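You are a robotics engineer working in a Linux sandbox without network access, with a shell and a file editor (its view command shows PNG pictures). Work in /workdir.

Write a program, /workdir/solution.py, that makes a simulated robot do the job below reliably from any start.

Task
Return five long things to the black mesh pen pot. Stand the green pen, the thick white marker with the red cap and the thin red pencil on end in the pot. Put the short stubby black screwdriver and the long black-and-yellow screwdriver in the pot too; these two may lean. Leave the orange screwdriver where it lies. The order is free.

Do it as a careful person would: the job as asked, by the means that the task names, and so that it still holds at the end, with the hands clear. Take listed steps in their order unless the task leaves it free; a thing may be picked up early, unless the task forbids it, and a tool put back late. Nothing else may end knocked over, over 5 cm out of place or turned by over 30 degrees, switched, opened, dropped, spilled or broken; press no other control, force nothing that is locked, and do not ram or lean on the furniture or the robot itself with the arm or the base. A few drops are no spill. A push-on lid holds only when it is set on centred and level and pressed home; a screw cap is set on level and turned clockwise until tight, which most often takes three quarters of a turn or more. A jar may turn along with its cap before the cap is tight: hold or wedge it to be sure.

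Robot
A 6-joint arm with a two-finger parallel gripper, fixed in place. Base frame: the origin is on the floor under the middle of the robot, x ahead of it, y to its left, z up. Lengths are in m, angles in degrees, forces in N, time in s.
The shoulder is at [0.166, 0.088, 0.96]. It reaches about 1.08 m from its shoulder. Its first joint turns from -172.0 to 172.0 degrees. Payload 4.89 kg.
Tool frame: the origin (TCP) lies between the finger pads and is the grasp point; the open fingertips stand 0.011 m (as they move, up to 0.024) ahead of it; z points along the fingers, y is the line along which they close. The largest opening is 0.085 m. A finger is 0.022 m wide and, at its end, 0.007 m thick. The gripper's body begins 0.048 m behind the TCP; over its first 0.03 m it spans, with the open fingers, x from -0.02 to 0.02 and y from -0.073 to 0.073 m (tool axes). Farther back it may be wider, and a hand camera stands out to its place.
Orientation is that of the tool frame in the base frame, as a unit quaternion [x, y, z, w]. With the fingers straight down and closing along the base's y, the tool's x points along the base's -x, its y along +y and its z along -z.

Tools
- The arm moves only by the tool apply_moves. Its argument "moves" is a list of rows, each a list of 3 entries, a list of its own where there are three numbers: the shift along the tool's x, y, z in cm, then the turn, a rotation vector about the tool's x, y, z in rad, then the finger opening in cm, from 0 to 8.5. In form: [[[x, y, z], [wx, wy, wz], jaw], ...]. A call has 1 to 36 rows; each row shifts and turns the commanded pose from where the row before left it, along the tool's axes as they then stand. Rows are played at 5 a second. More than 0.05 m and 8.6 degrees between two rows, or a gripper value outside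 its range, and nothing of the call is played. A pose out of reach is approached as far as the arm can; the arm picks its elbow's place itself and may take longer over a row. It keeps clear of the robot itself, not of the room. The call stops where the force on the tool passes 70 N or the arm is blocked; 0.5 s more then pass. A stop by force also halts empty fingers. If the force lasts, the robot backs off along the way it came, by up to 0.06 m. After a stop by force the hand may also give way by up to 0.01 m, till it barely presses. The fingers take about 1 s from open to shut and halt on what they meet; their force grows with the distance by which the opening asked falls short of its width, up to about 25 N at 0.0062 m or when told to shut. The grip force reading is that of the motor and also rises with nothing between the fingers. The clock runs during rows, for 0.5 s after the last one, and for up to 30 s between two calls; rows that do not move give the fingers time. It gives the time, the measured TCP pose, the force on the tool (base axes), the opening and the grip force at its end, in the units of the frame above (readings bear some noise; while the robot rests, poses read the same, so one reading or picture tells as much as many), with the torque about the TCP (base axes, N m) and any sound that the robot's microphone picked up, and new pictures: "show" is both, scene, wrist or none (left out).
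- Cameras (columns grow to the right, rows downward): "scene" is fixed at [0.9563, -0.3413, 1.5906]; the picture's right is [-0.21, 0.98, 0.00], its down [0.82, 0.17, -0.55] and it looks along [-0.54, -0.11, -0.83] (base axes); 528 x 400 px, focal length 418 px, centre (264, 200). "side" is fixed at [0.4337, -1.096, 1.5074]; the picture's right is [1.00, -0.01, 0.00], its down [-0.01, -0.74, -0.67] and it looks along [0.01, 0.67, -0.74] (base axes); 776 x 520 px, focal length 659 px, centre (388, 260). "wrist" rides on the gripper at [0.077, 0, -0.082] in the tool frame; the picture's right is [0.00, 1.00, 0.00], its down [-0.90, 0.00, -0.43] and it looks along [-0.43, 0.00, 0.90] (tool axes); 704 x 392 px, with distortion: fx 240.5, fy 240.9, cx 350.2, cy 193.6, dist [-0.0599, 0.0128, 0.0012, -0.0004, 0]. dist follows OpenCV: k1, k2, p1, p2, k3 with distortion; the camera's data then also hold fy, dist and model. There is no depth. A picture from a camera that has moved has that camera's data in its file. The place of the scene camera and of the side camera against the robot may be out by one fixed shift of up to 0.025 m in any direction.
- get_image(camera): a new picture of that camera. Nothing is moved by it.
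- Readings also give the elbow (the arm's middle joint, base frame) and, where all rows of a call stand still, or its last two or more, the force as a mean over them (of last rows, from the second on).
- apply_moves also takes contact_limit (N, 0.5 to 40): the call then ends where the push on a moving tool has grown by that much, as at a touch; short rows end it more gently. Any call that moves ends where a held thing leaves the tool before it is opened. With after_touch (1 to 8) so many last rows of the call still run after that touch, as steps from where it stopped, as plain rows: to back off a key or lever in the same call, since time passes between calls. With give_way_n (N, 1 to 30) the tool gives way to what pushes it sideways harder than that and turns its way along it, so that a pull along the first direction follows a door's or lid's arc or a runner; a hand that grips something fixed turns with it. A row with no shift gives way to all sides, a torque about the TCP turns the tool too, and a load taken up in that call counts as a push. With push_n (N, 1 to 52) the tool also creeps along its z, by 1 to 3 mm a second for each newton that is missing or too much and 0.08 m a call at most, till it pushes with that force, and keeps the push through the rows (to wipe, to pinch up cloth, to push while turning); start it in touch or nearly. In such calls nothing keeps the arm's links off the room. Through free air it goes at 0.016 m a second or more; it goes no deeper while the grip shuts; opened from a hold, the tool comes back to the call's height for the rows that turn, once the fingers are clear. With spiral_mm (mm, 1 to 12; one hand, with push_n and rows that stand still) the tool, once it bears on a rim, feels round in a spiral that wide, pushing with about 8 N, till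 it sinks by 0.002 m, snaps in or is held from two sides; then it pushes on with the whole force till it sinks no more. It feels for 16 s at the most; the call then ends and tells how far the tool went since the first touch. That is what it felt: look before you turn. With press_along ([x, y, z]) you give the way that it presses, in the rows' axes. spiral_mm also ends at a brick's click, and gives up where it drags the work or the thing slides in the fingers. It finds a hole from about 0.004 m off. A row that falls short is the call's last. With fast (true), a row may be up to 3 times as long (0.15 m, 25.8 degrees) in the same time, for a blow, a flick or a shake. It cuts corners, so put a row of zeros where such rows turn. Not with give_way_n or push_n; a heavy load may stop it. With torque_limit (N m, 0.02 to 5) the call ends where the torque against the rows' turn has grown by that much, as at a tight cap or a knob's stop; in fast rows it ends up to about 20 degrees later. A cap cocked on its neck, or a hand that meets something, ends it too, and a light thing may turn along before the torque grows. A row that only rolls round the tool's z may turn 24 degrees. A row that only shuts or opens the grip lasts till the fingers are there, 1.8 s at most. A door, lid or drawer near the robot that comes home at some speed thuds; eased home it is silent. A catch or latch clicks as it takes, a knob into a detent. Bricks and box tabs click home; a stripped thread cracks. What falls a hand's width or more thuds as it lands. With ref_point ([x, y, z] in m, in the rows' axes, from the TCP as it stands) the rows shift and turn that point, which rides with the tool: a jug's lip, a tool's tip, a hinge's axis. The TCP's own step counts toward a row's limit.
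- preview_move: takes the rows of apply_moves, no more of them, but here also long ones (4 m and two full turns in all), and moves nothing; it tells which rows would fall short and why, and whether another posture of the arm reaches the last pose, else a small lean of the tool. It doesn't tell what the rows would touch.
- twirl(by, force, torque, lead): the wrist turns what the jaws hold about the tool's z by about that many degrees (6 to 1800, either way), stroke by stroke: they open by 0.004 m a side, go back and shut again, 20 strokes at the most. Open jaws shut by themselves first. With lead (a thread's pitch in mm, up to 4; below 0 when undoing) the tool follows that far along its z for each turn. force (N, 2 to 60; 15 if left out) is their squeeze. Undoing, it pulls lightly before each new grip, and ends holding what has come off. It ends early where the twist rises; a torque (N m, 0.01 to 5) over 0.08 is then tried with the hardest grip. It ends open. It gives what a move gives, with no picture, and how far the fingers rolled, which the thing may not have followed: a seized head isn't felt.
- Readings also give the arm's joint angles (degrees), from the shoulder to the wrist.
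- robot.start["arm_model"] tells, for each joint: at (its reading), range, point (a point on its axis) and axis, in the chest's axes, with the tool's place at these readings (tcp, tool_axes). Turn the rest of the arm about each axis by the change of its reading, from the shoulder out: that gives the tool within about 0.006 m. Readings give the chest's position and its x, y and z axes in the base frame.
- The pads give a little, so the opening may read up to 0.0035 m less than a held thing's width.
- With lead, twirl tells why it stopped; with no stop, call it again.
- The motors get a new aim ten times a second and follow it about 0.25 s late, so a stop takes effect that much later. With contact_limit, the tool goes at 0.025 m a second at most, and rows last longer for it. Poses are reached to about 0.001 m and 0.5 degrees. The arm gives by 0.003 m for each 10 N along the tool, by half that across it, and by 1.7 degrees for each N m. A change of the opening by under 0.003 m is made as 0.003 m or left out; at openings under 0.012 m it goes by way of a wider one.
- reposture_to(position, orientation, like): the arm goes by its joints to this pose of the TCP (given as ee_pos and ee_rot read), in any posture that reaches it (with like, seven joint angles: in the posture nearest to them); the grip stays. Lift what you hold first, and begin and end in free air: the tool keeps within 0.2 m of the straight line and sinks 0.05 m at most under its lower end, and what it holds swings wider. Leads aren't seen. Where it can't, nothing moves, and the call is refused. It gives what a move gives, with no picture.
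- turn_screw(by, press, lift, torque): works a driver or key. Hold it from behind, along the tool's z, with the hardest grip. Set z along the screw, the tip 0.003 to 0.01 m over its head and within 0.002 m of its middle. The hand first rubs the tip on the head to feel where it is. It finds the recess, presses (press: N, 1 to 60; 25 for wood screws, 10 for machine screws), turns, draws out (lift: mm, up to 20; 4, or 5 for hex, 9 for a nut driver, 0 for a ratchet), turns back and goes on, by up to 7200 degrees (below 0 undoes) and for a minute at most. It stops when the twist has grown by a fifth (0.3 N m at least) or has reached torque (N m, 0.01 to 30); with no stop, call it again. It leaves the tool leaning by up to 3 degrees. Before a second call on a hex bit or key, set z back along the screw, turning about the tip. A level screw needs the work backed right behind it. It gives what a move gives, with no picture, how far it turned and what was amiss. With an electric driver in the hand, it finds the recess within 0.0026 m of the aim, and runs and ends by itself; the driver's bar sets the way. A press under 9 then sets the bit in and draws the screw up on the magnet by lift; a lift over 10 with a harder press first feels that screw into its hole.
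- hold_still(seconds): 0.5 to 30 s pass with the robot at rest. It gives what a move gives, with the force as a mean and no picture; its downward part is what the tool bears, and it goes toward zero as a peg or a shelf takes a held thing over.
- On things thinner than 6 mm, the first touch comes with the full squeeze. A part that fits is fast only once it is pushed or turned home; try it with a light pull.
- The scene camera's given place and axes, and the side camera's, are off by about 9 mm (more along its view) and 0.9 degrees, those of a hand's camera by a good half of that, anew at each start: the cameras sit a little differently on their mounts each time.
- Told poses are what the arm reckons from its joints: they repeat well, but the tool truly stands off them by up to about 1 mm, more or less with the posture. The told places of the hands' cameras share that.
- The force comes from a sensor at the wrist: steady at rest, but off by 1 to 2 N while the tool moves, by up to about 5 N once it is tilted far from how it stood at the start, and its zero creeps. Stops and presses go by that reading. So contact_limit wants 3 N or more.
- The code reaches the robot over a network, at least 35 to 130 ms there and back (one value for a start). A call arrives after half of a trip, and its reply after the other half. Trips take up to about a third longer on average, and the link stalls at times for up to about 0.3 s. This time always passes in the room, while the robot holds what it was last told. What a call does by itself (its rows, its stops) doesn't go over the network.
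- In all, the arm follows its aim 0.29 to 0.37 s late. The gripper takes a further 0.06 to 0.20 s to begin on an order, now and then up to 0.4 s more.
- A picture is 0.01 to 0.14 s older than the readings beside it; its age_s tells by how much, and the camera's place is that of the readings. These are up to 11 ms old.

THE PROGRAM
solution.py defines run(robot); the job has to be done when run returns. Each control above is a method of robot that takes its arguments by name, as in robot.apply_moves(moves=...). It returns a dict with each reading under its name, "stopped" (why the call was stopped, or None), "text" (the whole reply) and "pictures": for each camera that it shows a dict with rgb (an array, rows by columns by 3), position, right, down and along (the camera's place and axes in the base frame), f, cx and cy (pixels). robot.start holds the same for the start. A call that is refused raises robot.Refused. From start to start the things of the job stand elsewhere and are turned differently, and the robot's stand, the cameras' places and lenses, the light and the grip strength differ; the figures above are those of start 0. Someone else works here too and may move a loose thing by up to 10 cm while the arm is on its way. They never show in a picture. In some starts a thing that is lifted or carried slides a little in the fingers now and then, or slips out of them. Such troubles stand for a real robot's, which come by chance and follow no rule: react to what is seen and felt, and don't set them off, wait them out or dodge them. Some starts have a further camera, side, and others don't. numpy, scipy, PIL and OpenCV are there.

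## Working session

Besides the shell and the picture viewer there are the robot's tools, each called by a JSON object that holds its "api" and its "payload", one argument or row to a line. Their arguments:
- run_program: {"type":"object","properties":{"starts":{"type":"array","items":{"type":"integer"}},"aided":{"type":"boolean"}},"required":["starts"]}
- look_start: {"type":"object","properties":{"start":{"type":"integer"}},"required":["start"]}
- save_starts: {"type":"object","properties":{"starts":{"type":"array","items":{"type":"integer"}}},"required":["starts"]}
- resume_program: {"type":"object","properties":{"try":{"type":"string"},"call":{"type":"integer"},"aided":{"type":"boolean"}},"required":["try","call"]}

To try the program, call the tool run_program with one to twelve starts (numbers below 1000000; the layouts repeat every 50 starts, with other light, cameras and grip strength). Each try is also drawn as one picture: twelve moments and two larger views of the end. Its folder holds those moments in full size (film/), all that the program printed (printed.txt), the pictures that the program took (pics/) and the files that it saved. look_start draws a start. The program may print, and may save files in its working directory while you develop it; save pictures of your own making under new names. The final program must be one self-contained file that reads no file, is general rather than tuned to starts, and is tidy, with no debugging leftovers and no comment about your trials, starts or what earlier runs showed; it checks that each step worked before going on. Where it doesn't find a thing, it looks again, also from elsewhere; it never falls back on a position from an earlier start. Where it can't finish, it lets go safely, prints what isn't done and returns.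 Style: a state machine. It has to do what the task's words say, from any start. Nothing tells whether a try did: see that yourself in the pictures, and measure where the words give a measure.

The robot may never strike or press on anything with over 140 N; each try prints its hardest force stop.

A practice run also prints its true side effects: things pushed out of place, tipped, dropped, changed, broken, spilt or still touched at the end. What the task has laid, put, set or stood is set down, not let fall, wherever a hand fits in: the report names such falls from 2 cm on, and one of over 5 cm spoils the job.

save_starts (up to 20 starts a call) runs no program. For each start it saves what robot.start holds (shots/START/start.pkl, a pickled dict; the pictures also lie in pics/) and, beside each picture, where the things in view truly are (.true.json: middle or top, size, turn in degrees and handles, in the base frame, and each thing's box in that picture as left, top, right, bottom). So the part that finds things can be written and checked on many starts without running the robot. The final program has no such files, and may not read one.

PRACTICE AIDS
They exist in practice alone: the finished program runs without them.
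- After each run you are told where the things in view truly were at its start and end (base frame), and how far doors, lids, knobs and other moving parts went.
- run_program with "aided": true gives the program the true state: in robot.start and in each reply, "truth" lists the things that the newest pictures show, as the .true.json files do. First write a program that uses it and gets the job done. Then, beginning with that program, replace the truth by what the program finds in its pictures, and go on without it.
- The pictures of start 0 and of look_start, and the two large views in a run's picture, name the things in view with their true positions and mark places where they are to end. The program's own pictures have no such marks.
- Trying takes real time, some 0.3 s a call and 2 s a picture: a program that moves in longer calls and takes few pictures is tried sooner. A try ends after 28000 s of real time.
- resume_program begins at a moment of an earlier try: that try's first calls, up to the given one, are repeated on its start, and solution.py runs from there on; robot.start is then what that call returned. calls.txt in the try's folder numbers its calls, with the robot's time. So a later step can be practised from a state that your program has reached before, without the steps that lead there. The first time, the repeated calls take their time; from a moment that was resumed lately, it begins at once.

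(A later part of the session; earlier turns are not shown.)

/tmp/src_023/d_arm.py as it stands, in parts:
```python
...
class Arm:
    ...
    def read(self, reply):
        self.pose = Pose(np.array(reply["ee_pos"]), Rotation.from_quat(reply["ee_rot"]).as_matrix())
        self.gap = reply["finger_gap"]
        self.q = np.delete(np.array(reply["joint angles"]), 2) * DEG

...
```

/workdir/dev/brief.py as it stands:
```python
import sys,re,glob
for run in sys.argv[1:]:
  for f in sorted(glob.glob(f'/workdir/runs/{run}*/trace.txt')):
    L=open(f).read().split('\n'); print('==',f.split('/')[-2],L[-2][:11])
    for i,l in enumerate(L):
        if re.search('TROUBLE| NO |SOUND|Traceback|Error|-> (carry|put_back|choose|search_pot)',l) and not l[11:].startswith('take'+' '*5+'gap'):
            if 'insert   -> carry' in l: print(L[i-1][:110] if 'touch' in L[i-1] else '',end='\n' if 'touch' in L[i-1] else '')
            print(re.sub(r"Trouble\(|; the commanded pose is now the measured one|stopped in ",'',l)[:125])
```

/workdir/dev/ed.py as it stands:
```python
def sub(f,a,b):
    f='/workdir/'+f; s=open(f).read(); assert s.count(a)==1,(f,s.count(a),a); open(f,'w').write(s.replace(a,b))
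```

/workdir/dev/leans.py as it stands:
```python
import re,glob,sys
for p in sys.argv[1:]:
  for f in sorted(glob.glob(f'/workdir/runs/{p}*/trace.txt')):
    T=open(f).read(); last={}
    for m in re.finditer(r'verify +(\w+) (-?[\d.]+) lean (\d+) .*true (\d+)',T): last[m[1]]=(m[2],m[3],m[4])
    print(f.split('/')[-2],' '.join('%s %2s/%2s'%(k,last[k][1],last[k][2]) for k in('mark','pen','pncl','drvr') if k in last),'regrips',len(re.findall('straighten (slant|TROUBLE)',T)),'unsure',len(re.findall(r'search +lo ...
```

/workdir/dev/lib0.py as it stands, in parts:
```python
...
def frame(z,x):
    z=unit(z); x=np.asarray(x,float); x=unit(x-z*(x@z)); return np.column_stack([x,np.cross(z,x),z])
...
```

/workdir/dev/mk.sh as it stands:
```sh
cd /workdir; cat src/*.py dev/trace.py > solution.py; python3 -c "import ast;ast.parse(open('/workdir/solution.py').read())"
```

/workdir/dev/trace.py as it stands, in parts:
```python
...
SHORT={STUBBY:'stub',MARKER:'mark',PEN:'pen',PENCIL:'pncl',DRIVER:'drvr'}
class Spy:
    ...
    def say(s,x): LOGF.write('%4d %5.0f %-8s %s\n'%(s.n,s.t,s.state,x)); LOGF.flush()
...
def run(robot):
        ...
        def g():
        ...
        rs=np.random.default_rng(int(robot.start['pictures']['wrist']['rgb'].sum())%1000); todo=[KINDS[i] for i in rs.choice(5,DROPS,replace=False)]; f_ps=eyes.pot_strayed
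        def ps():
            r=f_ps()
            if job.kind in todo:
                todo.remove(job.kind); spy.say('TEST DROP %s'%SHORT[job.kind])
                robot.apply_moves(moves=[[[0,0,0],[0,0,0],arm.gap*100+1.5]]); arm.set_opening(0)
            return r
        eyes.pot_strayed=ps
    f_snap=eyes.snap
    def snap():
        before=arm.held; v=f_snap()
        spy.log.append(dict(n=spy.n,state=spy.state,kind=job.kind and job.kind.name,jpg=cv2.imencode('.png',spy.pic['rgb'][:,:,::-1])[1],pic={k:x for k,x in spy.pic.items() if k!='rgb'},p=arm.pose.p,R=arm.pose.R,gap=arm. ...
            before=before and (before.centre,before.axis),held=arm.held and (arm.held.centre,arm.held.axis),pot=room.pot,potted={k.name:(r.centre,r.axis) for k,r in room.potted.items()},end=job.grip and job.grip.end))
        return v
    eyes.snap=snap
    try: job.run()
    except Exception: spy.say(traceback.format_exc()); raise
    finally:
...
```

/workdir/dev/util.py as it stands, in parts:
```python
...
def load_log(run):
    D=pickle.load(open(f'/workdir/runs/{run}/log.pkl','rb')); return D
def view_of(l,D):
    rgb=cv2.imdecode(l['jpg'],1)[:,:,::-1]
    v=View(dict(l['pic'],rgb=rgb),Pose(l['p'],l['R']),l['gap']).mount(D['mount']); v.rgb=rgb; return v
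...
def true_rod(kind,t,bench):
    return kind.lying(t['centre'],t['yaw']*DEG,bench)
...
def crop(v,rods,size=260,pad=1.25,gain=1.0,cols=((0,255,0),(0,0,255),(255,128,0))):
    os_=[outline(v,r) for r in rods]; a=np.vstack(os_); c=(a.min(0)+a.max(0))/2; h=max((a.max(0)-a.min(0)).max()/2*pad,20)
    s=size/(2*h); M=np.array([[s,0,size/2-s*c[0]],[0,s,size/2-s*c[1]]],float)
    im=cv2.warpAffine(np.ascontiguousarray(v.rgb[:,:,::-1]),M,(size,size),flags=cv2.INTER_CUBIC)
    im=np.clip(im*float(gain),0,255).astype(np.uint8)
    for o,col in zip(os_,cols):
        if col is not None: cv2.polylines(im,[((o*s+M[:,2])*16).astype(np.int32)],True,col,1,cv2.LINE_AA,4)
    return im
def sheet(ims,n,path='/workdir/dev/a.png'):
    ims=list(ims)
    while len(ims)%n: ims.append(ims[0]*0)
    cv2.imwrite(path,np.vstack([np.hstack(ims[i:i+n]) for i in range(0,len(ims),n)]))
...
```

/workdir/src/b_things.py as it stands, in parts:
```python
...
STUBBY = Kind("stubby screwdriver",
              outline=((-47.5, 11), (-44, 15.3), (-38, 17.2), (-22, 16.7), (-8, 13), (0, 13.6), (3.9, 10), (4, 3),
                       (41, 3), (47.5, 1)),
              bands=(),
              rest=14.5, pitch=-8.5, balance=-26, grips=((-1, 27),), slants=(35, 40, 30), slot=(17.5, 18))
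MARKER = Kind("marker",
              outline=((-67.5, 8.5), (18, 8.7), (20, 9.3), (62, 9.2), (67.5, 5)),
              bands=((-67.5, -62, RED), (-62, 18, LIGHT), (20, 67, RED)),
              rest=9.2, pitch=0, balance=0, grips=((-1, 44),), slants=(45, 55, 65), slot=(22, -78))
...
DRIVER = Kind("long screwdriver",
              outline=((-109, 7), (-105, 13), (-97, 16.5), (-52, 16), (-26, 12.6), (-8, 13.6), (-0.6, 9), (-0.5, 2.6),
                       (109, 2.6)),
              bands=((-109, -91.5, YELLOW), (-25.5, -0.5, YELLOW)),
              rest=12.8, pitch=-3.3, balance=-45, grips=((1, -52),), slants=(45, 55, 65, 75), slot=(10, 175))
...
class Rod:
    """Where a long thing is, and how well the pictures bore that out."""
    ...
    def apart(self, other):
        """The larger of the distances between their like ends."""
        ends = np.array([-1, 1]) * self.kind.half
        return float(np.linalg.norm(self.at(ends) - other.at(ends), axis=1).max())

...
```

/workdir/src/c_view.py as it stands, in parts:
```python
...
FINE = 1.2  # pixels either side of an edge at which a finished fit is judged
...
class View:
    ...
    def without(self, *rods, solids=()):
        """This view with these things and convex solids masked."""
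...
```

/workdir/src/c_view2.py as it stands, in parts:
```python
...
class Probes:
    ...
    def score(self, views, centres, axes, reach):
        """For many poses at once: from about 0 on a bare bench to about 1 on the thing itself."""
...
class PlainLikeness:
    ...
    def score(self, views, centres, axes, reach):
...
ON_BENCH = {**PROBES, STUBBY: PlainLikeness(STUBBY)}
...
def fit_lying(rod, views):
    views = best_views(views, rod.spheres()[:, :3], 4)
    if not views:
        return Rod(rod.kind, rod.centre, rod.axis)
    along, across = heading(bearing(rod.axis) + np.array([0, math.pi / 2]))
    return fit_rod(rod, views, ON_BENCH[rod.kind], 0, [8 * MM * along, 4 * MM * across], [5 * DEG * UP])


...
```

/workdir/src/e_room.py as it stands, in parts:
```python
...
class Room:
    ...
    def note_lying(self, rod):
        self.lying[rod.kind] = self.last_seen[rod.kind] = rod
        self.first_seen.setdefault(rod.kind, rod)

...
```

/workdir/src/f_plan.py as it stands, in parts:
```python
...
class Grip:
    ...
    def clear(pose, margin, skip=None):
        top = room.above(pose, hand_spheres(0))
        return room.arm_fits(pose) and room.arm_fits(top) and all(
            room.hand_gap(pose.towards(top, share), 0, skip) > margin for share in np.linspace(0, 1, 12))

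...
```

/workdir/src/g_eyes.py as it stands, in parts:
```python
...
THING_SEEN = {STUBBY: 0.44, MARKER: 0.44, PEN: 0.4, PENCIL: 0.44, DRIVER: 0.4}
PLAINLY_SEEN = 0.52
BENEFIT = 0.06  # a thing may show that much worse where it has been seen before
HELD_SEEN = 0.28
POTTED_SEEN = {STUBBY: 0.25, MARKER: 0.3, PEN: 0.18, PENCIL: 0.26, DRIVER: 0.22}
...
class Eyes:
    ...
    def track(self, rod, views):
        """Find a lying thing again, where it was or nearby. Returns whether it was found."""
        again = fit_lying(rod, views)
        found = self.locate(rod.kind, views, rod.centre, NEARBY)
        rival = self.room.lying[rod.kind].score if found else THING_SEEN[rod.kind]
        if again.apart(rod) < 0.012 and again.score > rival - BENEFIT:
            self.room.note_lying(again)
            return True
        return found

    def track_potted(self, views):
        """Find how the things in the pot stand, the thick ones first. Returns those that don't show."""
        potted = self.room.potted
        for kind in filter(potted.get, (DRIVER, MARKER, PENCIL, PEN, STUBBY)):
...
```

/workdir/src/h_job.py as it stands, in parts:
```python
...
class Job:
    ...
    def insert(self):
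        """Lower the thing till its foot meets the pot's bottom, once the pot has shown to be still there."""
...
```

View /workdir/dev/a.png

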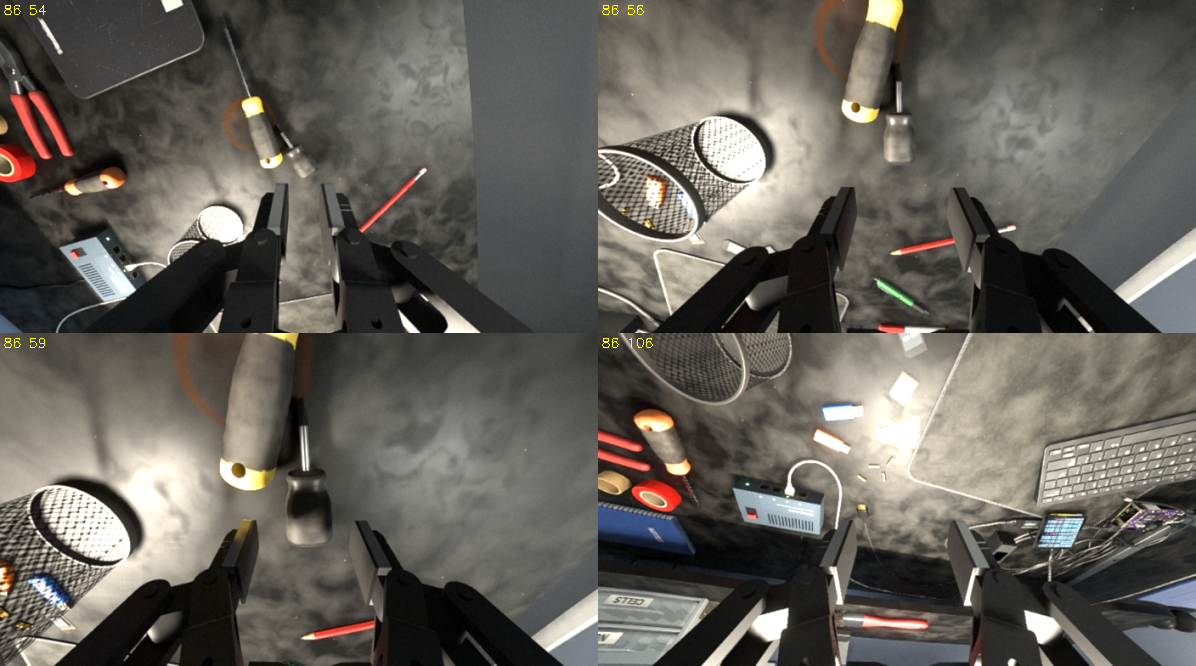

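```bash
cd /workdir && cat dev/load.py && cat > dev/t_cue.py <<'E'
exec(open('/workdir/dev/util.py').read())
import inspect
src=open('/workdir/src/c_view2.py').read()
def cues(rod,views):
    J=ON_BENCH[STUBBY]; out={}
    def tr(frame,ev,arg):
        def loc(frame,ev,arg):
            if ev=='return' and 'warm' in frame.f_locals: out.update({k:round(float(frame.f_locals[k][0]),2) for k in 'warm glow rounded shaft cord tint sharp'.split()}); out['S']=round(float(arg[0]),2)
            return loc
        return loc if frame.f_code.co_name=='score' else None
    sys.settrace(tr); J.score(views,rod.centre[None],rod.axis[None],FINE); sys.settrace(None); return out
if __name__=='__main__':
  D=load_log(sys.argv[1]); ims=[]
  for n in map(int,sys.argv[2].split(',')):
    l=min(D['log'],key=lambda l:abs(l['n']-n)); v=view_of(l,D); t=l['truth']['stubby screwdriver']; print(t)
    r=true_rod(STUBBY,t,D['bench']); f=fit_lying(r,[v]); print(n,cues(r,[v]),cues(f,[v]),round(f.apart(r)*1000,1))
    o=true_rod(DRIVER,l['truth']['flat screwdriver'],D['bench']); w=v.without(o); g=fit_lying(r,[w]); print('  masked',cues(g,[w]),round(g.apart(r)*1000,1))
    ims.append(crop(v,[r,f],400))
  sheet(ims,3)
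E
python3 dev/t_cue.py 027_start86 25,56,59
```

```text
import glob,pickle,json,sys,time
import numpy as np
for _f in sorted(glob.glob('/workdir/src/*.py')): exec(compile(open(_f).read(),_f,'exec'))
TN={'stubby screwdriver':'stubby screwdriver','marker':'marker pen','pen':'pen','pencil':'pencil','long screwdriver':'flat screwdriver'}
def truth_of(i):
    T={}
    for f in glob.glob(f'/workdir/shots/{i}/pics/*.true.json'):
        for t in json.load(open(f))['things']: T[t['name']]=t
    return T
def start_of(i): return pickle.load(open(f'/workdir/shots/{i}/start.pkl','rb'))
{'name': 'stubby screwdriver', 'centre': [0.37, -0.478, 0.766], 'size': [0.095, 0.036, 0.033], 'yaw': -129.0, 'tilt': 0, 'foot_top_z': [0.75, 0.783], 'handles': [[0.386, -0.458, 0.766]]}
25 {'warm': 0.82, 'glow': 0.05, 'rounded': 0.89, 'shaft': 0.67, 'cord': 0.04, 'tint': 0.0, 'sharp': 0.56, 'S': 0.72} {'warm': 0.83, 'glow': 0.05, 'rounded': 0.88, 'shaft': 0.92, 'cord': 0.01, 'tint': 0.0, 'sharp': 0.81, 'S': 0.89} 2.6
  masked {'warm': 0.83, 'glow': 0.05, 'rounded': 0.88, 'shaft': 0.92, 'cord': 0.01, 'tint': 0.0, 'sharp': 0.81, 'S': 0.89} 2.6
{'name': 'stubby screwdriver', 'centre': [0.393, -0.545, 0.764], 'size': [0.095, 0.036, 0.033], 'yaw': -169.0, 'tilt': 100, 'foot_top_z': [0.737, 0.791], 'handles': [[0.419, -0.54, 0.767]]}
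56 {'warm': 0.46, 'glow': 0.04, 'rounded': 0.8, 'shaft': 0.14, 'cord': 0.06, 'tint': 0.0, 'sharp': 0.12, 'S': 0.33} {'warm': 0.64, 'glow': 0.03, 'rounded': 0.86, 'shaft': 0.62, 'cord': 0.01, 'tint': 0.0, 'sharp': 0.36, 'S': 0.61} 7.2
  masked {'warm': 0.64, 'glow': 0.03, 'rounded': 0.86, 'shaft': 0.62, 'cord': 0.01, 'tint': 0.0, 'sharp': 0.37, 'S': 0.61} 7.5
{'name': 'stubby screwdriver', 'centre': [0.393, -0.545, 0.764], 'size': [0.095, 0.036, 0.033], 'yaw': -169.0, 'tilt': 100, 'foot_top_z': [0.737, 0.791], 'handles': [[0.419, -0.54, 0.767]]}
59 {'warm': 0.25, 'glow': 0.04, 'rounded': -0.18, 'shaft': 0.17, 'cord': 0.11, 'tint': 0.0, 'sharp': 0.05, 'S': 0.02} {'warm': 0.16, 'glow': 0.04, 'rounded': 0.18, 'shaft': 0.81, 'cord': 0.0, 'tint': 0.0, 'sharp': 0.54, 'S': 0.45} 12.4
  masked {'warm': 0.16, 'glow': 0.04, 'rounded': 0.18, 'shaft': 0.81, 'cord': 0.01, 'tint': 0.0, 'sharp': 0.54, 'S': 0.45} 12.4
```

View /workdir/dev/a.png

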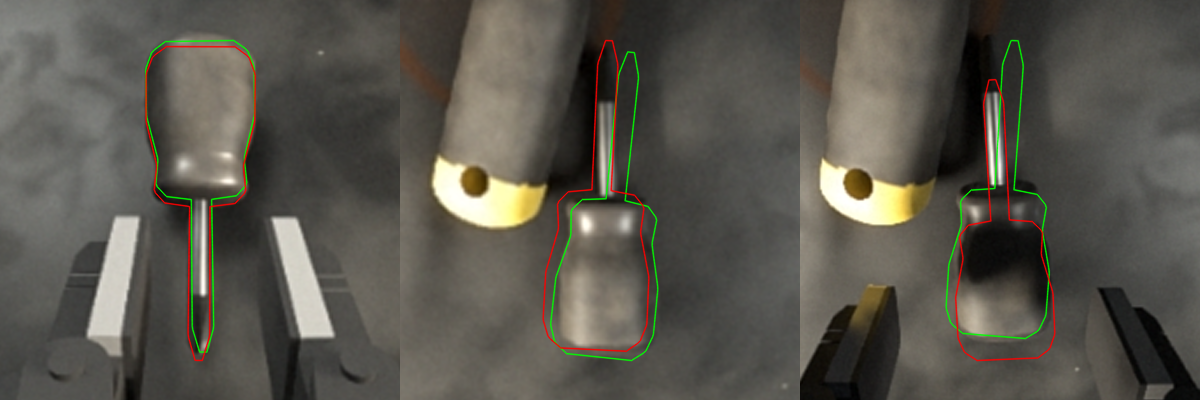

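```bash
cd /workdir && python3 - <<'E'
import sys; sys.path.insert(0,'dev')
from ed import sub
sub('src/g_eyes.py','''        if again.apart(rod) < 0.012 and again.score > rival - BENEFIT:
            self.room.note_lying(again)
            return True
        return found
''','''        if again.apart(rod) < 0.012 and again.score > rival - BENEFIT:
            self.room.note_lying(again)
        elif not found and rod.score > PLAINLY_SEEN and again.score > THING_GLIMPSED:  # the hand may be shading it
            self.room.note_lying(Rod(rod.kind, rod.centre, rod.axis, THING_GLIMPSED))
        else:
            return found
        return True
''')
sub('src/g_eyes.py','''PLAINLY_SEEN = 0.52
''','''PLAINLY_SEEN = 0.52
THING_GLIMPSED = 0.25
''')
E
sh dev/mk.sh; python3 dev/lint.py; grep -n "" runs/027_start86/calls.txt | sed -n 45,52p | cut -c1-160; python3 dev/brief.py 027 | grep -v "^ .* search .*NO\|86" | head -40
```

```text
unused ['__init__']
1759 lines
45:45 102.2 s apply_moves
46:46 103.2 s apply_moves
47:47 104.5 s apply_moves
48:48 106.1 s apply_moves
49:49 107.1 s apply_moves
50:50 108.4 s apply_moves
51:51 111.0 s apply_moves
52:52 111.0 s get_image
== 027_start74  171   348 
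== 027_start82  277   550 
  31    73 take     TROUBLE stub 'row 5: the held thing left the tool') gap 0.0 at [ 0.38  -0.659  0.882]
 221   440 take     TROUBLE drvr 'row 8: the held thing left the tool') gap 0.0 at [ 0.26  -0.655  0.971]
 235   461 approach locate drvr NO [0.58, 0.32, 0.29]
== 027_start84  233   464 
== 027_start85  165   320 
  48   106 take     TROUBLE stub 'row 5: the held thing left the tool') gap 0.0 at [ 0.34  -0.515  0.884]
  59   125 approach locate stub NO [0.34, 0.32, 0.29]
  59   125 approach TROUBLE stub 'the stubby screwdriver is not where it was seen') gap 52.7 at [ 0.417 -0.544  0.814]
  69   148 approach locate stub NO [0.32, 0.32, 0.29]
  69   148 approach TROUBLE stub 'the stubby screwdriver is not where it was seen') gap 52.7 at [ 0.416 -0.543  0.814]
 139   304 approach locate stub NO [0.34, 0.33, 0.32]
 139   304 approach TROUBLE stub 'the stubby screwdriver is not where it was seen') gap 52.4 at [ 0.422 -0.542  0.815]
 149   327 approach locate stub NO [0.34, 0.34, 0.3]
 149   327 approach TROUBLE stub 'the stubby screwdriver is not where it was seen') gap 52.4 at [ 0.416 -0.544  0.814]
 236   519 approach locate stub NO [0.34, 0.33, 0.31]
 236   519 approach TROUBLE stub 'the stubby screwdriver is not where it was seen') gap 52.4 at [ 0.416 -0.543  0.814]
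 246   541 approach locate stub NO [0.32, 0.31, 0.31]
 246   541 approach TROUBLE stub 'the stubby screwdriver is not where it was seen') gap 52.4 at [ 0.417 -0.543  0.815]
 327   715 approach locate stub NO [0.42, 0.35, 0.32]
 327   715 approach TROUBLE stub 'the stubby screwdriver is not where it was seen') gap 52.7 at [ 0.417 -0.543  0.814]
 337   737 approach locate stub NO [0.4, 0.34, 0.34]
 337   737 approach TROUBLE stub 'the stubby screwdriver is not where it was seen') gap 52.7 at [ 0.419 -0.542  0.814]
 378   837 approach locate stub NO [0.35, 0.31, 0.25]
 378   837 approach TROUBLE stub 'the stubby screwdriver is not where it was seen') gap 23.9 at [ 0.514 -0.265  0.885]
== 027_start87  165   328 
== 027_start88  233   474 
 166   340 carry    TROUBLE drvr 'row 3: the held thing left the tool') gap 0.0 at [ 0.4   -0.659  0.955]
 226   464 release  TROUBLE pncl FellShort('the arm fell short of where it was sent') gap 17.6 at [ 0.601 -0.682  0.919]
== 027_start89  183   361 
```

{"api": "resume_program", "payload": {
  "try": "027_start86",
  "call": 49,
  "aided": true
}}

```text
start 86: the program ran to its end; ended at 497 s after 204 calls; force stops 0; side effects: none; picture: runs/028_start86/film.png
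truly, at the start (base frame, m): pen middle [0.684, -0.451, 0.755], turned 59.0 degrees; pen pot middle [0.486, -0.717, 0.799], turned -37.0 degrees; marker pen middle [0.774, -0.401, 0.759], turned -79.0 degrees; pencil middle [0.538, -0.428, 0.754], turned -56.0 degrees; stubby screwdriver middle [0.37, -0.478, 0.766], turned -129.0 degrees; flat screwdriver middle [0.3, -0.585, 0.765], turned -180.0 degrees
truly, at the end (base frame, m): pen middle [0.462, -0.702, 0.824], turned 124.0 degrees; pen pot middle [0.486, -0.717, 0.799], turned -37.0 degrees; marker pen middle [0.466, -0.73, 0.821], turned -63.0 degrees; pencil middle [0.506, -0.693, 0.839], turned 43.0 degrees; stubby screwdriver middle [0.497, -0.733, 0.801], turned -134.0 degrees; flat screwdriver middle [0.471, -0.68, 0.853], turned -73.0 degrees; blue backup stick middle [0.587, -0.775, 0.754], turned -70.0 degrees; cross screwdriver middle [0.338, -0.935, 0.765], turned -94.0 degrees; orange rescue stick middle [0.577, -0.822, 0.754], turned -105.0 degrees; white data plug at the switch middle [0.515, -0.926, 0.765], turned -180.0 degrees; parts scale middle [0.14, -0.72, 0.759], turned 180.0 degrees; red power slider middle [0.45, -0.99, 0.783], slid to 0.011 (shut 0.0, open 0.011); pliers middle [0.201, -0.902, 0.758], turned 168.0 degrees; memory card middle [0.648, -0.678, 0.751], turned -140.0 degrees; memory card middle [0.654, -0.728, 0.751], turned 162.0 degrees; network switch middle [0.5, -0.973, 0.765], turned -180.0 degrees
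truly, parts that move: down arrow key slides from 0 (shut) to 2 (open) mm: -0 at the start, -0 to -0 on the way, -0 at the end; right arrow key slides from 0 (shut) to 2 (open) mm: -0 at the start, -0 to -0 on the way, -0 at the end; up arrow key slides from 0 (shut) to 2 (open) mm: -0 at the start, -0 to -0 on the way, -0 at the end; right Shift key slides from 0 (shut) to 2 (open) mm: -0 at the start, -0 to -0 on the way, -0 at the end; Enter key slides from 0 (shut) to 2 (open) mm: -0 at the start, -0 to -0 on the way, -0 at the end; Backslash key slides from 0 (shut) to 2 (open) mm: -0 at the start, -0 to -0 on the way, -0 at the end; parts scale tare button slides from 0 (shut) to 2 (open) mm: -0 at the start, -0 to -0 on the way, -0 at the end; left arrow key slides from 0 (shut) to 2 (open) mm: -0 at the start, -0 to -0 on the way, -0 at the end
resumed ['arm_model', 'chest axes', 'chest position', 'contact_force', 'ee_pos', 'ee_rot', 'elbow', 'finger_gap', 'gripper_force', 'joint angles', "joints allow a turn about the tool's z of", 'mean force', 'moment', 'pictures', 'stopped', 'text', 'time', 'truth']
```

```bash
cd /workdir && sed -n '/^ 166/,$p' runs/027_start88/trace.txt | cut -c1-130 | grep -v "locate_pot\|pot_strayed" | tail -42
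```

```text
 166   340 carry    TROUBLE drvr Trouble('stopped in row 3: the held thing left the tool; the commanded pose is now the measured o
 174   348 search   locate drvr 0.68 [ 0.271 -0.596] err -0 -3 5 yaw -1
 176   352 approach locate drvr 0.62 [ 0.271 -0.595] err 0 -3 5 yaw -1
 179   358 approach locate drvr 0.63 [ 0.27  -0.596] err 0 -2 5 yaw -0
 180   360 approach drvr end 1 slant 45 potting 1 -> take
 182   365 take       touch dz -3.5 F [-1.0, 1.6, 1.1]
 185   370 take     slant 45 place -52 gap 33.5
 187   373 carry    held 0.76 -> insert
 187   373 carry    slot r 10 az 160 hand 0 -> insert
 192   388 insert     touch foot [-2. 11. -1.] F [0.9, -2.2, -0.5]
 192   388 insert   -> release
 209   413 verify     stub 0.47 lean 1 az 51 err 2 0 0 yaw -143 true 7
 209   413 verify     mark 0.36 lean 2 az 93 err 0 0 0 yaw 88 true 0
 209   413 verify     pen 0.36 lean 13 az -157 err -1 -1 0 yaw -1 true 9
 209   413 verify     pncl 0.63 lean 32 az 24 err 1 0 1 yaw -0 true 31
 209   413 verify     drvr 0.29 lean 15 az 163 err 0 -1 -6 yaw -1 true 19
 215   440 straighten slant 65 place -67 gap 7.6
 217   442 carry    held 0.57 -> insert
 217   442 carry    slot r 16 az 103 hand -60 -> insert
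 222   460 insert     touch foot [13. 10.  0.] F [-3.5, -1.4, 2.4]
 222   460 insert   -> release
 226   464 release  TROUBLE pncl FellShort('the arm fell short of where it was sent') gap 17.6 at [ 0.601 -0.682  0.919]
 233   474 verify     stub 0.47 lean 1 az 51 err 2 0 0 yaw -143 true 7
 233   474 verify     mark 0.60 lean 1 az -110 err -0 -1 1 yaw -115 true 0
 233   474 verify     pen 0.27 lean 13 az -156 err -0 -1 -0 yaw -0 true 9
 233   474 verify     drvr 0.37 lean 15 az 167 err -1 2 -6 yaw 3 true 19
 233   474 verify     pncl 0.54 lean 10 az 105 err 1 0 0 yaw -2 true 8
```

```bash
cd /workdir && python3 - <<'E'
import sys; sys.path.insert(0,'dev')
from ed import sub
sub('dev/trace.py','''    f_snap=eyes.snap
''','''    if LATE:
        late=[LATE[int(robot.start['pictures']['wrist']['rgb'].sum())%len(LATE)]]; f_w=job.wanted; spy.say('TEST LATE %s'%SHORT[late[0]])
        def wanted(k):
            if len(room.potted)>=4: late.clear()
            return k not in late and f_w(k)
        job.wanted=wanted
    f_snap=eyes.snap
''')
sub('dev/trace.py','DROPS=0\n','DROPS=0\nLATE=[STUBBY,MARKER,STUBBY]\n')
E
sh dev/mk.sh
```

```text
(no output)
```

{"api": "run_program", "payload": {
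  "starts": [100,101,102,103,105,106],
  "aided": true
}}

```text
start 100: the program ran to its end; ended at 410 s after 207 calls; force stops 0; side effects: none; picture: runs/029_start100/film.png
truly, at the start (base frame, m): pen middle [0.711, -0.509, 0.755], turned 96.0 degrees; pen pot middle [0.484, -0.654, 0.799], turned 58.0 degrees; marker pen middle [0.728, -0.41, 0.759], turned 4.0 degrees; pencil middle [0.613, -0.593, 0.754], turned 117.0 degrees; stubby screwdriver middle [0.417, -0.391, 0.766], turned 125.0 degrees; flat screwdriver middle [0.335, -0.665, 0.765], turned -100.0 degrees
truly, at the end (base frame, m): pen middle [0.462, -0.642, 0.824], turned 142.0 degrees; pen pot middle [0.486, -0.656, 0.799], turned 58.0 degrees; marker pen middle [0.469, -0.67, 0.821], turned 0.0 degrees; pencil middle [0.501, -0.629, 0.839], turned 77.0 degrees; stubby screwdriver middle [0.497, -0.668, 0.801], turned 130.0 degrees; flat screwdriver middle [0.467, -0.621, 0.852], turned -61.0 degrees; parts scale middle [0.19, -0.77, 0.759], turned 180.0 degrees; parts scale tare button middle [0.135, -0.684, 0.769], slid to -0.0 (shut 0.0, open 0.002); blue backup stick middle [0.637, -0.825, 0.754], turned -70.0 degrees; cross screwdriver middle [0.388, -0.985, 0.765], turned -94.0 degrees; orange rescue stick middle [0.627, -0.872, 0.754], turned -105.0 degrees; memory card middle [0.698, -0.728, 0.751], turned -140.0 degrees; pliers middle [0.251, -0.952, 0.758], turned 168.0 degrees; memory card middle [0.704, -0.778, 0.751], turned 162.0 degrees; white data plug at the switch middle [0.565, -0.976, 0.765], turned -180.0 degrees; spare drive middle [0.7, -0.838, 0.751], turned -156.0 degrees
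truly, parts that move: right arrow key slides from 0 (shut) to 2 (open) mm: -0 at the start, -0 to -0 on the way, -0 at the end; down arrow key slides from 0 (shut) to 2 (open) mm: -0 at the start, -0 to -0 on the way, -0 at the end; left arrow key slides from 0 (shut) to 2 (open) mm: -0 at the start, -0 to -0 on the way, -0 at the end; up arrow key slides from 0 (shut) to 2 (open) mm: -0 at the start, -0 to -0 on the way, -0 at the end; right Ctrl key slides from 0 (shut) to 2 (open) mm: -0 at the start, -0 to -0 on the way, -0 at the end; parts scale tare button slides from 0 (shut) to 2 (open) mm: -0 at the start, -0 to -0 on the way, -0 at the end; red power slider slides from 0 (shut) to 11 (open) mm: 11 at the start, 11 to 11 on the way, 11 at the end; Alt Gr key slides from 0 (shut) to 2 (open) mm: -0 at the start, -0 to -0 on the way, -0 at the end

start 101: the program ran to its end; ended at 931 s after 450 calls; force stops 0; side effects: none; picture: runs/029_start101/film.png
truly, at the start (base frame, m): pen middle [0.59, -0.389, 0.755], turned -111.0 degrees; pen pot middle [0.295, -0.73, 0.799], turned -68.0 degrees; marker pen middle [0.714, -0.385, 0.759], turned 81.0 degrees; pencil middle [0.454, -0.322, 0.754], turned 2.0 degrees; stubby screwdriver middle [0.313, -0.421, 0.766], turned -103.0 degrees; flat screwdriver middle [0.3, -0.574, 0.765], turned 163.0 degrees; parts scale tare button middle [0.035, -0.634, 0.769], slid to -0.0 (shut 0.0, open 0.002)
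truly, at the end (base frame, m): pen middle [0.277, -0.715, 0.824], turned 135.0 degrees; pen pot middle [0.297, -0.732, 0.799], turned -69.0 degrees; marker pen middle [0.278, -0.741, 0.821], turned -77.0 degrees; pencil middle [0.317, -0.708, 0.838], turned 78.0 degrees; stubby screwdriver middle [0.305, -0.745, 0.801], turned 115.0 degrees; flat screwdriver middle [0.287, -0.7, 0.859], turned -81.0 degrees; blue backup stick middle [0.537, -0.775, 0.754], turned -70.0 degrees; orange rescue stick middle [0.527, -0.822, 0.754], turned -105.0 degrees; cross screwdriver middle [0.288, -0.935, 0.765], turned -94.0 degrees; memory card middle [0.598, -0.678, 0.751], turned -140.0 degrees; memory card middle [0.604, -0.728, 0.751], turned 162.0 degrees; red power slider middle [0.4, -0.99, 0.783], slid to 0.011 (shut 0.0, open 0.011); spare drive middle [0.6, -0.788, 0.751], turned -156.0 degrees; network switch middle [0.45, -0.973, 0.765], turned -180.0 degrees; pliers middle [0.151, -0.902, 0.758], turned 168.0 degrees; parts scale middle [0.09, -0.72, 0.759], turned 180.0 degrees
truly, parts that move: parts scale tare button slides from 0 (shut) to 2 (open) mm: -0 at the start, -0 to -0 on the way, -0 at the end; Alt Gr key slides from 0 (shut) to 2 (open) mm: -0 at the start, -0 to -0 on the way, -0 at the end; right Ctrl key slides from 0 (shut) to 2 (open) mm: -0 at the start, -0 to -0 on the way, -0 at the end; space bar slides from 0 (shut) to 2 (open) mm: -0 at the start, -0 to -0 on the way, -0 at the end; Comma key slides from 0 (shut) to 2 (open) mm: -0 at the start, -0 to -0 on the way, -0 at the end; M key slides from 0 (shut) to 2 (open) mm: -0 at the start, -0 to -0 on the way, -0 at the end; full stop key slides from 0 (shut) to 2 (open) mm: -0 at the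 start, -0 to -0 on the way, -0 at the end; N key slides from 0 (shut) to 2 (open) mm: -0 at the start, -0 to -0 on the way, -0 at the end
insert: stopped in row 4: the held thing left the tool; the commanded pose is now the measured one
The stubby screwdriver doesn't go into the pot like this.
lay: stopped in row 15: the held thing left the tool; the commanded pose is now the measured one

start 102: the program ran to its end; ended at 1200 s after 565 calls; force stops 0; side effects: none; picture: runs/029_start102/film.png
truly, at the start (base frame, m): pen middle [0.315, 0.669, 0.755], turned 26.0 degrees; pen pot middle [0.617, 0.39, 0.799], turned 22.0 degrees; marker pen middle [0.38, 0.585, 0.759], turned -170.0 degrees; pencil middle [0.605, 0.607, 0.754], turned -140.0 degrees; stubby screwdriver middle [0.388, 0.277, 0.766], turned 80.0 degrees; flat screwdriver middle [0.535, 0.35, 0.765], turned -90.0 degrees
truly, at the end (base frame, m): pen middle [0.613, 0.362, 0.824], turned 54.0 degrees; pen pot middle [0.625, 0.386, 0.799], turned 30.0 degrees; marker pen middle [0.637, 0.367, 0.821], turned -42.0 degrees; pencil middle [0.598, 0.402, 0.839], turned 149.0 degrees; stubby screwdriver middle [0.636, 0.397, 0.801], turned -131.0 degrees; flat screwdriver middle [0.59, 0.369, 0.851], turned 19.0 degrees; parts scale middle [0.67, 0.19, 0.759], turned -90.0 degrees; parts scale tare button middle [0.584, 0.135, 0.769], slid to -0.0 (shut 0.0, open 0.002); pliers middle [0.852, 0.251, 0.758], turned -102.0 degrees; cross screwdriver middle [0.885, 0.388, 0.765], turned -4.0 degrees; nut middle [0.598, 0.002, 0.768], turned -90.0 degrees; nut middle [0.63, -0.024, 0.768], turned -65.0 degrees; steel parts dish middle [0.61, -0.02, 0.771], turned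 -90.0 degrees; empty tape core middle [0.95, 0.25, 0.759], turned -90.0 degrees; nut middle [0.594, -0.042, 0.768], turned -40.0 degrees; insulating tape middle [0.965, 0.315, 0.759], turned -90.0 degrees
truly, parts that move: right arrow key slides from 0 (shut) to 2 (open) mm: -0 at the start, -0 to -0 on the way, -0 at the end; down arrow key slides from 0 (shut) to 2 (open) mm: -0 at the start, -0 to -0 on the way, -0 at the end; left arrow key slides from 0 (shut) to 2 (open) mm: -0 at the start, -0 to -0 on the way, -0 at the end; up arrow key slides from 0 (shut) to 2 (open) mm: -0 at the start, -0 to -0 on the way, -0 at the end; right Ctrl key slides from 0 (shut) to 2 (open) mm: -0 at the start, -0 to -0 on the way, -0 at the end; parts scale tare button slides from 0 (shut) to 2 (open) mm: -0 at the start, -0 to -0 on the way, -0 at the end; red power slider slides from 0 (shut) to 11 (open) mm: 11 at the start, 11 to 11 on the way, 11 at the end; top pedestal drawer slides from 0 (shut) to 455 (open) mm: 0 at the start, 0 to 0 on the way, 0 at the end
take: stopped in row 4: the held thing left the tool; the commanded pose is now the measured one
take: stopped in row 5: the held thing left the tool; the commanded pose is now the measured one
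take: stopped in row 6: the held thing left the tool; the commanded pose is now the measured one
take: stopped in row 5: the held thing left the tool; the commanded pose is now the measured one
take: stopped in row 5: the held thing left the tool; the commanded pose is now the measured one
insert: the stubby screwdriver didn't get to the bottom of the pot
insert: the stubby screwdriver didn't get to the bottom of the pot
The stubby screwdriver doesn't go into the pot like this.

start 103: the program ran to its end; ended at 370 s after 183 calls; force stops 0; side effects: none; picture: runs/029_start103/film.png
truly, at the start (base frame, m): pen middle [0.343, 0.724, 0.755], turned -77.0 degrees; pen pot middle [0.617, 0.522, 0.799], turned 160.0 degrees; marker pen middle [0.423, 0.429, 0.759], turned 18.0 degrees; pencil middle [0.382, 0.557, 0.754], turned -111.0 degrees; stubby screwdriver middle [0.647, 0.387, 0.766], turned -38.0 degrees; flat screwdriver middle [0.535, 0.35, 0.765], turned -90.0 degrees
truly, at the end (base frame, m): pen middle [0.609, 0.496, 0.824], turned -130.0 degrees; pen pot middle [0.617, 0.522, 0.799], turned 160.0 degrees; marker pen middle [0.635, 0.507, 0.821], turned 97.0 degrees; pencil middle [0.588, 0.531, 0.839], turned 173.0 degrees; stubby screwdriver middle [0.628, 0.535, 0.801], turned -130.0 degrees; flat screwdriver middle [0.586, 0.502, 0.859], turned 15.0 degrees; blue backup stick middle [0.725, 0.637, 0.754], turned 20.0 degrees; cross screwdriver middle [0.885, 0.388, 0.765], turned -4.0 degrees; parts scale middle [0.67, 0.19, 0.759], turned -90.0 degrees; orange rescue stick middle [0.772, 0.627, 0.754], turned -15.0 degrees; pliers middle [0.852, 0.251, 0.758], turned -102.0 degrees; white data plug at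 the switch middle [0.876, 0.565, 0.765], turned -90.0 degrees; memory card middle [0.628, 0.698, 0.751], turned -50.0 degrees; memory card middle [0.678, 0.704, 0.751], turned -108.0 degrees; red power slider middle [0.94, 0.5, 0.783], slid to 0.011 (shut 0.0, open 0.011); parts scale tare button middle [0.584, 0.135, 0.769], slid to -0.0 (shut 0.0, open 0.002)
truly, parts that move: down arrow key slides from 0 (shut) to 2 (open) mm: -0 at the start, -0 to -0 on the way, -0 at the end; right arrow key slides from 0 (shut) to 2 (open) mm: -0 at the start, -0 to -0 on the way, -0 at the end; left arrow key slides from 0 (shut) to 2 (open) mm: -0 at the start, -0 to -0 on the way, -0 at the end; right Ctrl key slides from 0 (shut) to 2 (open) mm: -0 at the start, -0 to -0 on the way, -0 at the end; up arrow key slides from 0 (shut) to 2 (open) mm: -0 at the start, -0 to -0 on the way, -0 at the end; Alt Gr key slides from 0 (shut) to 2 (open) mm: -0 at the start, -0 to -0 on the way, -0 at the end; right Shift key slides from 0 (shut) to 2 (open) mm: -0 at the start, -0 to -0 on the way, -0 at the end; parts scale tare button slides from 0 (shut) to 2 (open) mm: -0 at the start, -0 to -0 on the way, -0 at the end

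start 105: the program ran to its end; ended at 453 s after 219 calls; force stops 0; side effects: none; picture: runs/029_start105/film.png
truly, at the start (base frame, m): pen middle [0.835, -0.351, 0.755], turned 117.0 degrees; pen pot middle [0.343, -0.72, 0.799], turned -158.0 degrees; marker pen middle [0.713, -0.471, 0.759], turned 175.0 degrees; pencil middle [0.57, -0.355, 0.754], turned -51.0 degrees; stubby screwdriver middle [0.544, -0.61, 0.766], turned 101.0 degrees; flat screwdriver middle [0.348, -0.576, 0.765], turned -1.0 degrees
truly, at the end (base frame, m): pen middle [0.325, -0.7, 0.824], turned 120.0 degrees; pen pot middle [0.343, -0.721, 0.799], turned -158.0 degrees; marker pen middle [0.325, -0.73, 0.821], turned -12.0 degrees; pencil middle [0.37, -0.705, 0.839], turned 21.0 degrees; stubby screwdriver middle [0.353, -0.734, 0.801], turned 123.0 degrees; flat screwdriver middle [0.347, -0.681, 0.853], turned -96.0 degrees; parts scale middle [0.14, -0.72, 0.759], turned 180.0 degrees; parts scale tare button middle [0.085, -0.634, 0.769], slid to -0.0 (shut 0.0, open 0.002); pliers middle [0.2, -0.902, 0.758], turned 168.0 degrees; cross screwdriver middle [0.338, -0.935, 0.765], turned -94.0 degrees; empty tape core middle [0.2, -1.0, 0.759], turned 180.0 degrees; nut middle [-0.048, -0.648, 0.768], turned 180.0 degrees; insulating tape middle [0.265, -1.015, 0.759], turned 180.0 degrees; red power slider middle [0.45, -0.99, 0.783], slid to 0.011 (shut 0.0, open 0.011); steel parts dish middle [-0.07, -0.66, 0.771], turned 180.0 degrees; white data plug at the switch middle [0.515, -0.926, 0.765], turned 180.0 degrees
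truly, parts that move: Alt Gr key slides from 0 (shut) to 2 (open) mm: -0 at the start, -0 to -0 on the way, -0 at the end; right Ctrl key slides from 0 (shut) to 2 (open) mm: -0 at the start, -0 to -0 on the way, -0 at the end; space bar slides from 0 (shut) to 2 (open) mm: -0 at the start, -0 to -0 on the way, -0 at the end; right arrow key slides from 0 (shut) to 2 (open) mm: -0 at the start, -0 to -0 on the way, -0 at the end; up arrow key slides from 0 (shut) to 2 (open) mm: -0 at the start, -0 to -0 on the way, -0 at the end; Comma key slides from 0 (shut) to 2 (open) mm: -0 at the start, -0 to -0 on the way, -0 at the end; M key slides from 0 (shut) to 2 (open) mm: -0 at the start, -0 to -0 on the way, -0 at the end; full stop key slides from 0 (shut) to 2 (open) mm: -0 at the start, -0 to -0 on the way, -0 at the end

start 106: the program ran to its end; ended at 819 s after 401 calls; force stops 0; side effects: none; picture: runs/029_start106/film.png
truly, at the start (base frame, m): pen middle [0.604, -0.37, 0.755], turned 27.0 degrees; pen pot middle [0.397, -0.765, 0.799], turned 161.0 degrees; marker pen middle [0.871, -0.468, 0.759], turned 130.0 degrees; pencil middle [0.385, -0.497, 0.754], turned -152.0 degrees; stubby screwdriver middle [0.231, -0.448, 0.766], turned 112.0 degrees; flat screwdriver middle [0.35, -0.585, 0.765], turned 180.0 degrees
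truly, at the end (base frame, m): pen middle [0.381, -0.747, 0.824], turned 134.0 degrees; pen pot middle [0.4, -0.767, 0.799], turned 161.0 degrees; marker pen middle [0.381, -0.775, 0.821], turned -94.0 degrees; pencil middle [0.424, -0.746, 0.84], turned 32.0 degrees; stubby screwdriver middle [0.409, -0.779, 0.801], turned 126.0 degrees; flat screwdriver middle [0.397, -0.728, 0.852], turned -86.0 degrees; parts scale middle [0.19, -0.72, 0.759], turned 180.0 degrees; pliers middle [0.25, -0.902, 0.758], turned 168.0 degrees; cross screwdriver middle [0.388, -0.935, 0.765], turned -94.0 degrees; parts scale tare button middle [0.135, -0.634, 0.769], slid to -0.0 (shut 0.0, open 0.002); empty tape core middle [0.25, -1.0, 0.759], turned 180.0 degrees; insulating tape middle [0.315, -1.015, 0.759], turned 180.0 degrees; red power slider middle [0.5, -0.99, 0.783], slid to 0.011 (shut 0.0, open 0.011); bolt middle [0.383, -1.151, 1.008], turned 174.0 degrees; white data plug at the switch middle [0.565, -0.926, 0.765], turned 180.0 degrees; nut middle [0.002, -0.648, 0.768], turned 180.0 degrees
truly, parts that move: left arrow key slides from 0 (shut) to 2 (open) mm: -0 at the start, -0 to -0 on the way, -0 at the end; down arrow key slides from 0 (shut) to 2 (open) mm: -0 at the start, -0 to -0 on the way, -0 at the end; right Ctrl key slides from 0 (shut) to 2 (open) mm: -0 at the start, -0 to -0 on the way, -0 at the end; Alt Gr key slides from 0 (shut) to 2 (open) mm: -0 at the start, -0 to -0 on the way, -0 at the end; right arrow key slides from 0 (shut) to 2 (open) mm: -0 at the start, -0 to -0 on the way, -0 at the end; up arrow key slides from 0 (shut) to 2 (open) mm: -0 at the start, -0 to -0 on the way, -0 at the end; space bar slides from 0 (shut) to 2 (open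) mm: -0 at the start, -0 to -0 on the way, -0 at the end; parts scale tare button slides from 0 (shut) to 2 (open) mm: -0 at the start, -0 to -0 on the way, -0 at the end
The stubby screwdriver doesn't go into the pot like this.
```

```bash
cd /workdir && grep -h "TEST LATE" runs/029*/trace.txt; grep -c make_room runs/029*/trace.txt; sed -n '/insert.*TROUBLE stub/,$p' runs/029_start102/trace.txt | grep -v "locate_pot\|pot_strayed\|verify\|locate " | cut -c1-140 | head -50; python3 dev/leans.py 029
```

```text
   0     0          TEST LATE mark
   0     0          TEST LATE stub
   0     0          TEST LATE stub
   0     0          TEST LATE mark
   0     0          TEST LATE mark
   0     0          TEST LATE stub
runs/029_start100/trace.txt:0
runs/029_start101/trace.txt:4
runs/029_start102/trace.txt:4
runs/029_start103/trace.txt:0
runs/029_start105/trace.txt:0
runs/029_start106/trace.txt:4
 294   595 insert   TROUBLE stub Trouble("the stubby screwdriver didn't get to the bottom of the pot") gap 6.1 at [0.617 0.38  0.922]
 298   601 carry    held 0.73 -> insert
 298   601 carry    slot r 18 az 33 hand 40 -> insert
 302   613 insert     touch foot [ 5.  9. 69.] F [-1.1, 0.7, 1.9]
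 302   613 insert   TROUBLE stub Trouble("the stubby screwdriver didn't get to the bottom of the pot") gap 6.1 at [0.616 0.385 0.915]
 306   618 carry    held 0.74 -> put_back
 309   629 lay        touch z 22 F [-1.3, -0.1, -1.8]
 331   685 make_room slant 45 place -83 gap 32.5
 334   699 lay        touch z 23 F [-0.4, -0.1, 0.2]
 356   751 make_room slant 45 place 61 gap 7.2
 360   768 lay        touch z 24 F [-1.1, 1.5, 1.4]
 382   821 make_room slant 55 place -51 gap 9.9
 385   834 lay        touch z 27 F [-0.8, 0.9, 1.3]
 407   889 make_room slant 45 place 42 gap 18.0
 410   900 lay        touch z 24 F [-1.2, 1.8, 0.5]
 426   931 approach stub end -1 slant 35 potting 1 -> take
 428   936 take       touch dz -1.9 F [-1.5, 0.0, 0.1]
 431   940 take     slant 35 place 27 gap 6.1
 433   943 carry    held 0.71 -> insert
 433   943 carry    slot r 18 az 18 hand 20 -> insert
 438   955 insert     touch foot [13. 13.  2.] F [-0.9, 1.0, 1.5]
 438   955 insert   -> release
 455   983 approach mark end -1 slant 45 potting 1 -> take
 457   988 take       touch dz -2.7 F [-1.1, 1.0, 0.4]
 460   993 take     slant 45 place 44 gap 18.0
 462   998 carry    held 0.75 -> insert
 462   998 carry    slot r 22 az -78 hand 0 -> insert
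 467  1009 insert     touch foot [ 15. -17.   5.] F [-1.9, 1.5, 1.9]
 467  1009 insert   -> release
 484  1038 approach pen end 1 slant 45 potting 1 -> take
 486  1043 take       touch dz -2.1 F [-1.9, 1.5, 1.6]
 489  1048 take     slant 45 place -42 gap 9.9
 491  1054 carry    held 0.70 -> insert
 491  1054 carry    slot r 14 az -135 hand 0 -> insert
 496  1067 insert     touch foot [ -5. -13.   1.] F [-1.5, 0.9, 1.4]
 496  1067 insert   -> release
 513  1096 approach pncl end -1 slant 45 potting 1 -> take
 515  1102 take       touch dz -2.3 F [-0.8, 0.9, 1.1]
 518  1106 take     slant 45 place 50 gap 6.4
 520  1112 carry    held 0.64 -> insert
 520  1112 carry    slot r 16 az 118 hand 0 -> insert
 525  1124 insert     touch foot [-12.  10.   3.] F [-1.8, 0.9, 0.7]
 525  1124 insert   -> release
 542  1156 approach drvr end 1 slant 45 potting 1 -> take
 544  1161 take       touch dz -3.5 F [-0.3, -0.1, 0.0]
 547  1166 take     slant 45 place -52 gap 33.9
 549  1168 carry    held 0.57 -> insert
 549  1168 carry    slot r 10 az 175 hand 0 -> insert
 554  1184 insert     touch foot [-9. -4. -0.] F [-1.7, 1.4, 0.8]
 554  1184 insert   -> release
029_start100 mark  0/ 0 pen 11/ 8 pncl 12/ 9 drvr 22/19 regrips 0 unsure 0
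029_start101 mark  2/ 0 pen 12/10 pncl 14/12 drvr 14/ 6 regrips 0 unsure 0
029_start102 mark  0/ 0 pen  9/11 pncl  8/ 9 drvr 23/20 regrips 0 unsure 0
029_start103 mark  6/ 0 pen 17/10 pncl 11/ 9 drvr 12/ 4 regrips 0 unsure 0
029_start105 mark  1/ 0 pen 12/10 pncl  9/ 8 drvr 21/18 regrips 1 unsure 0
029_start106 mark  1/ 0 pen 12/10 pncl  9/ 6 drvr 21/18 regrips 0 unsure 0
```

```bash
cd /workdir && sed -i 's/^LATE=.*/LATE=[]/' dev/trace.py && sh dev/mk.sh && rm -rf /tmp/src_030 && cp -r src /tmp/src_030
```

```text
(no output)
```

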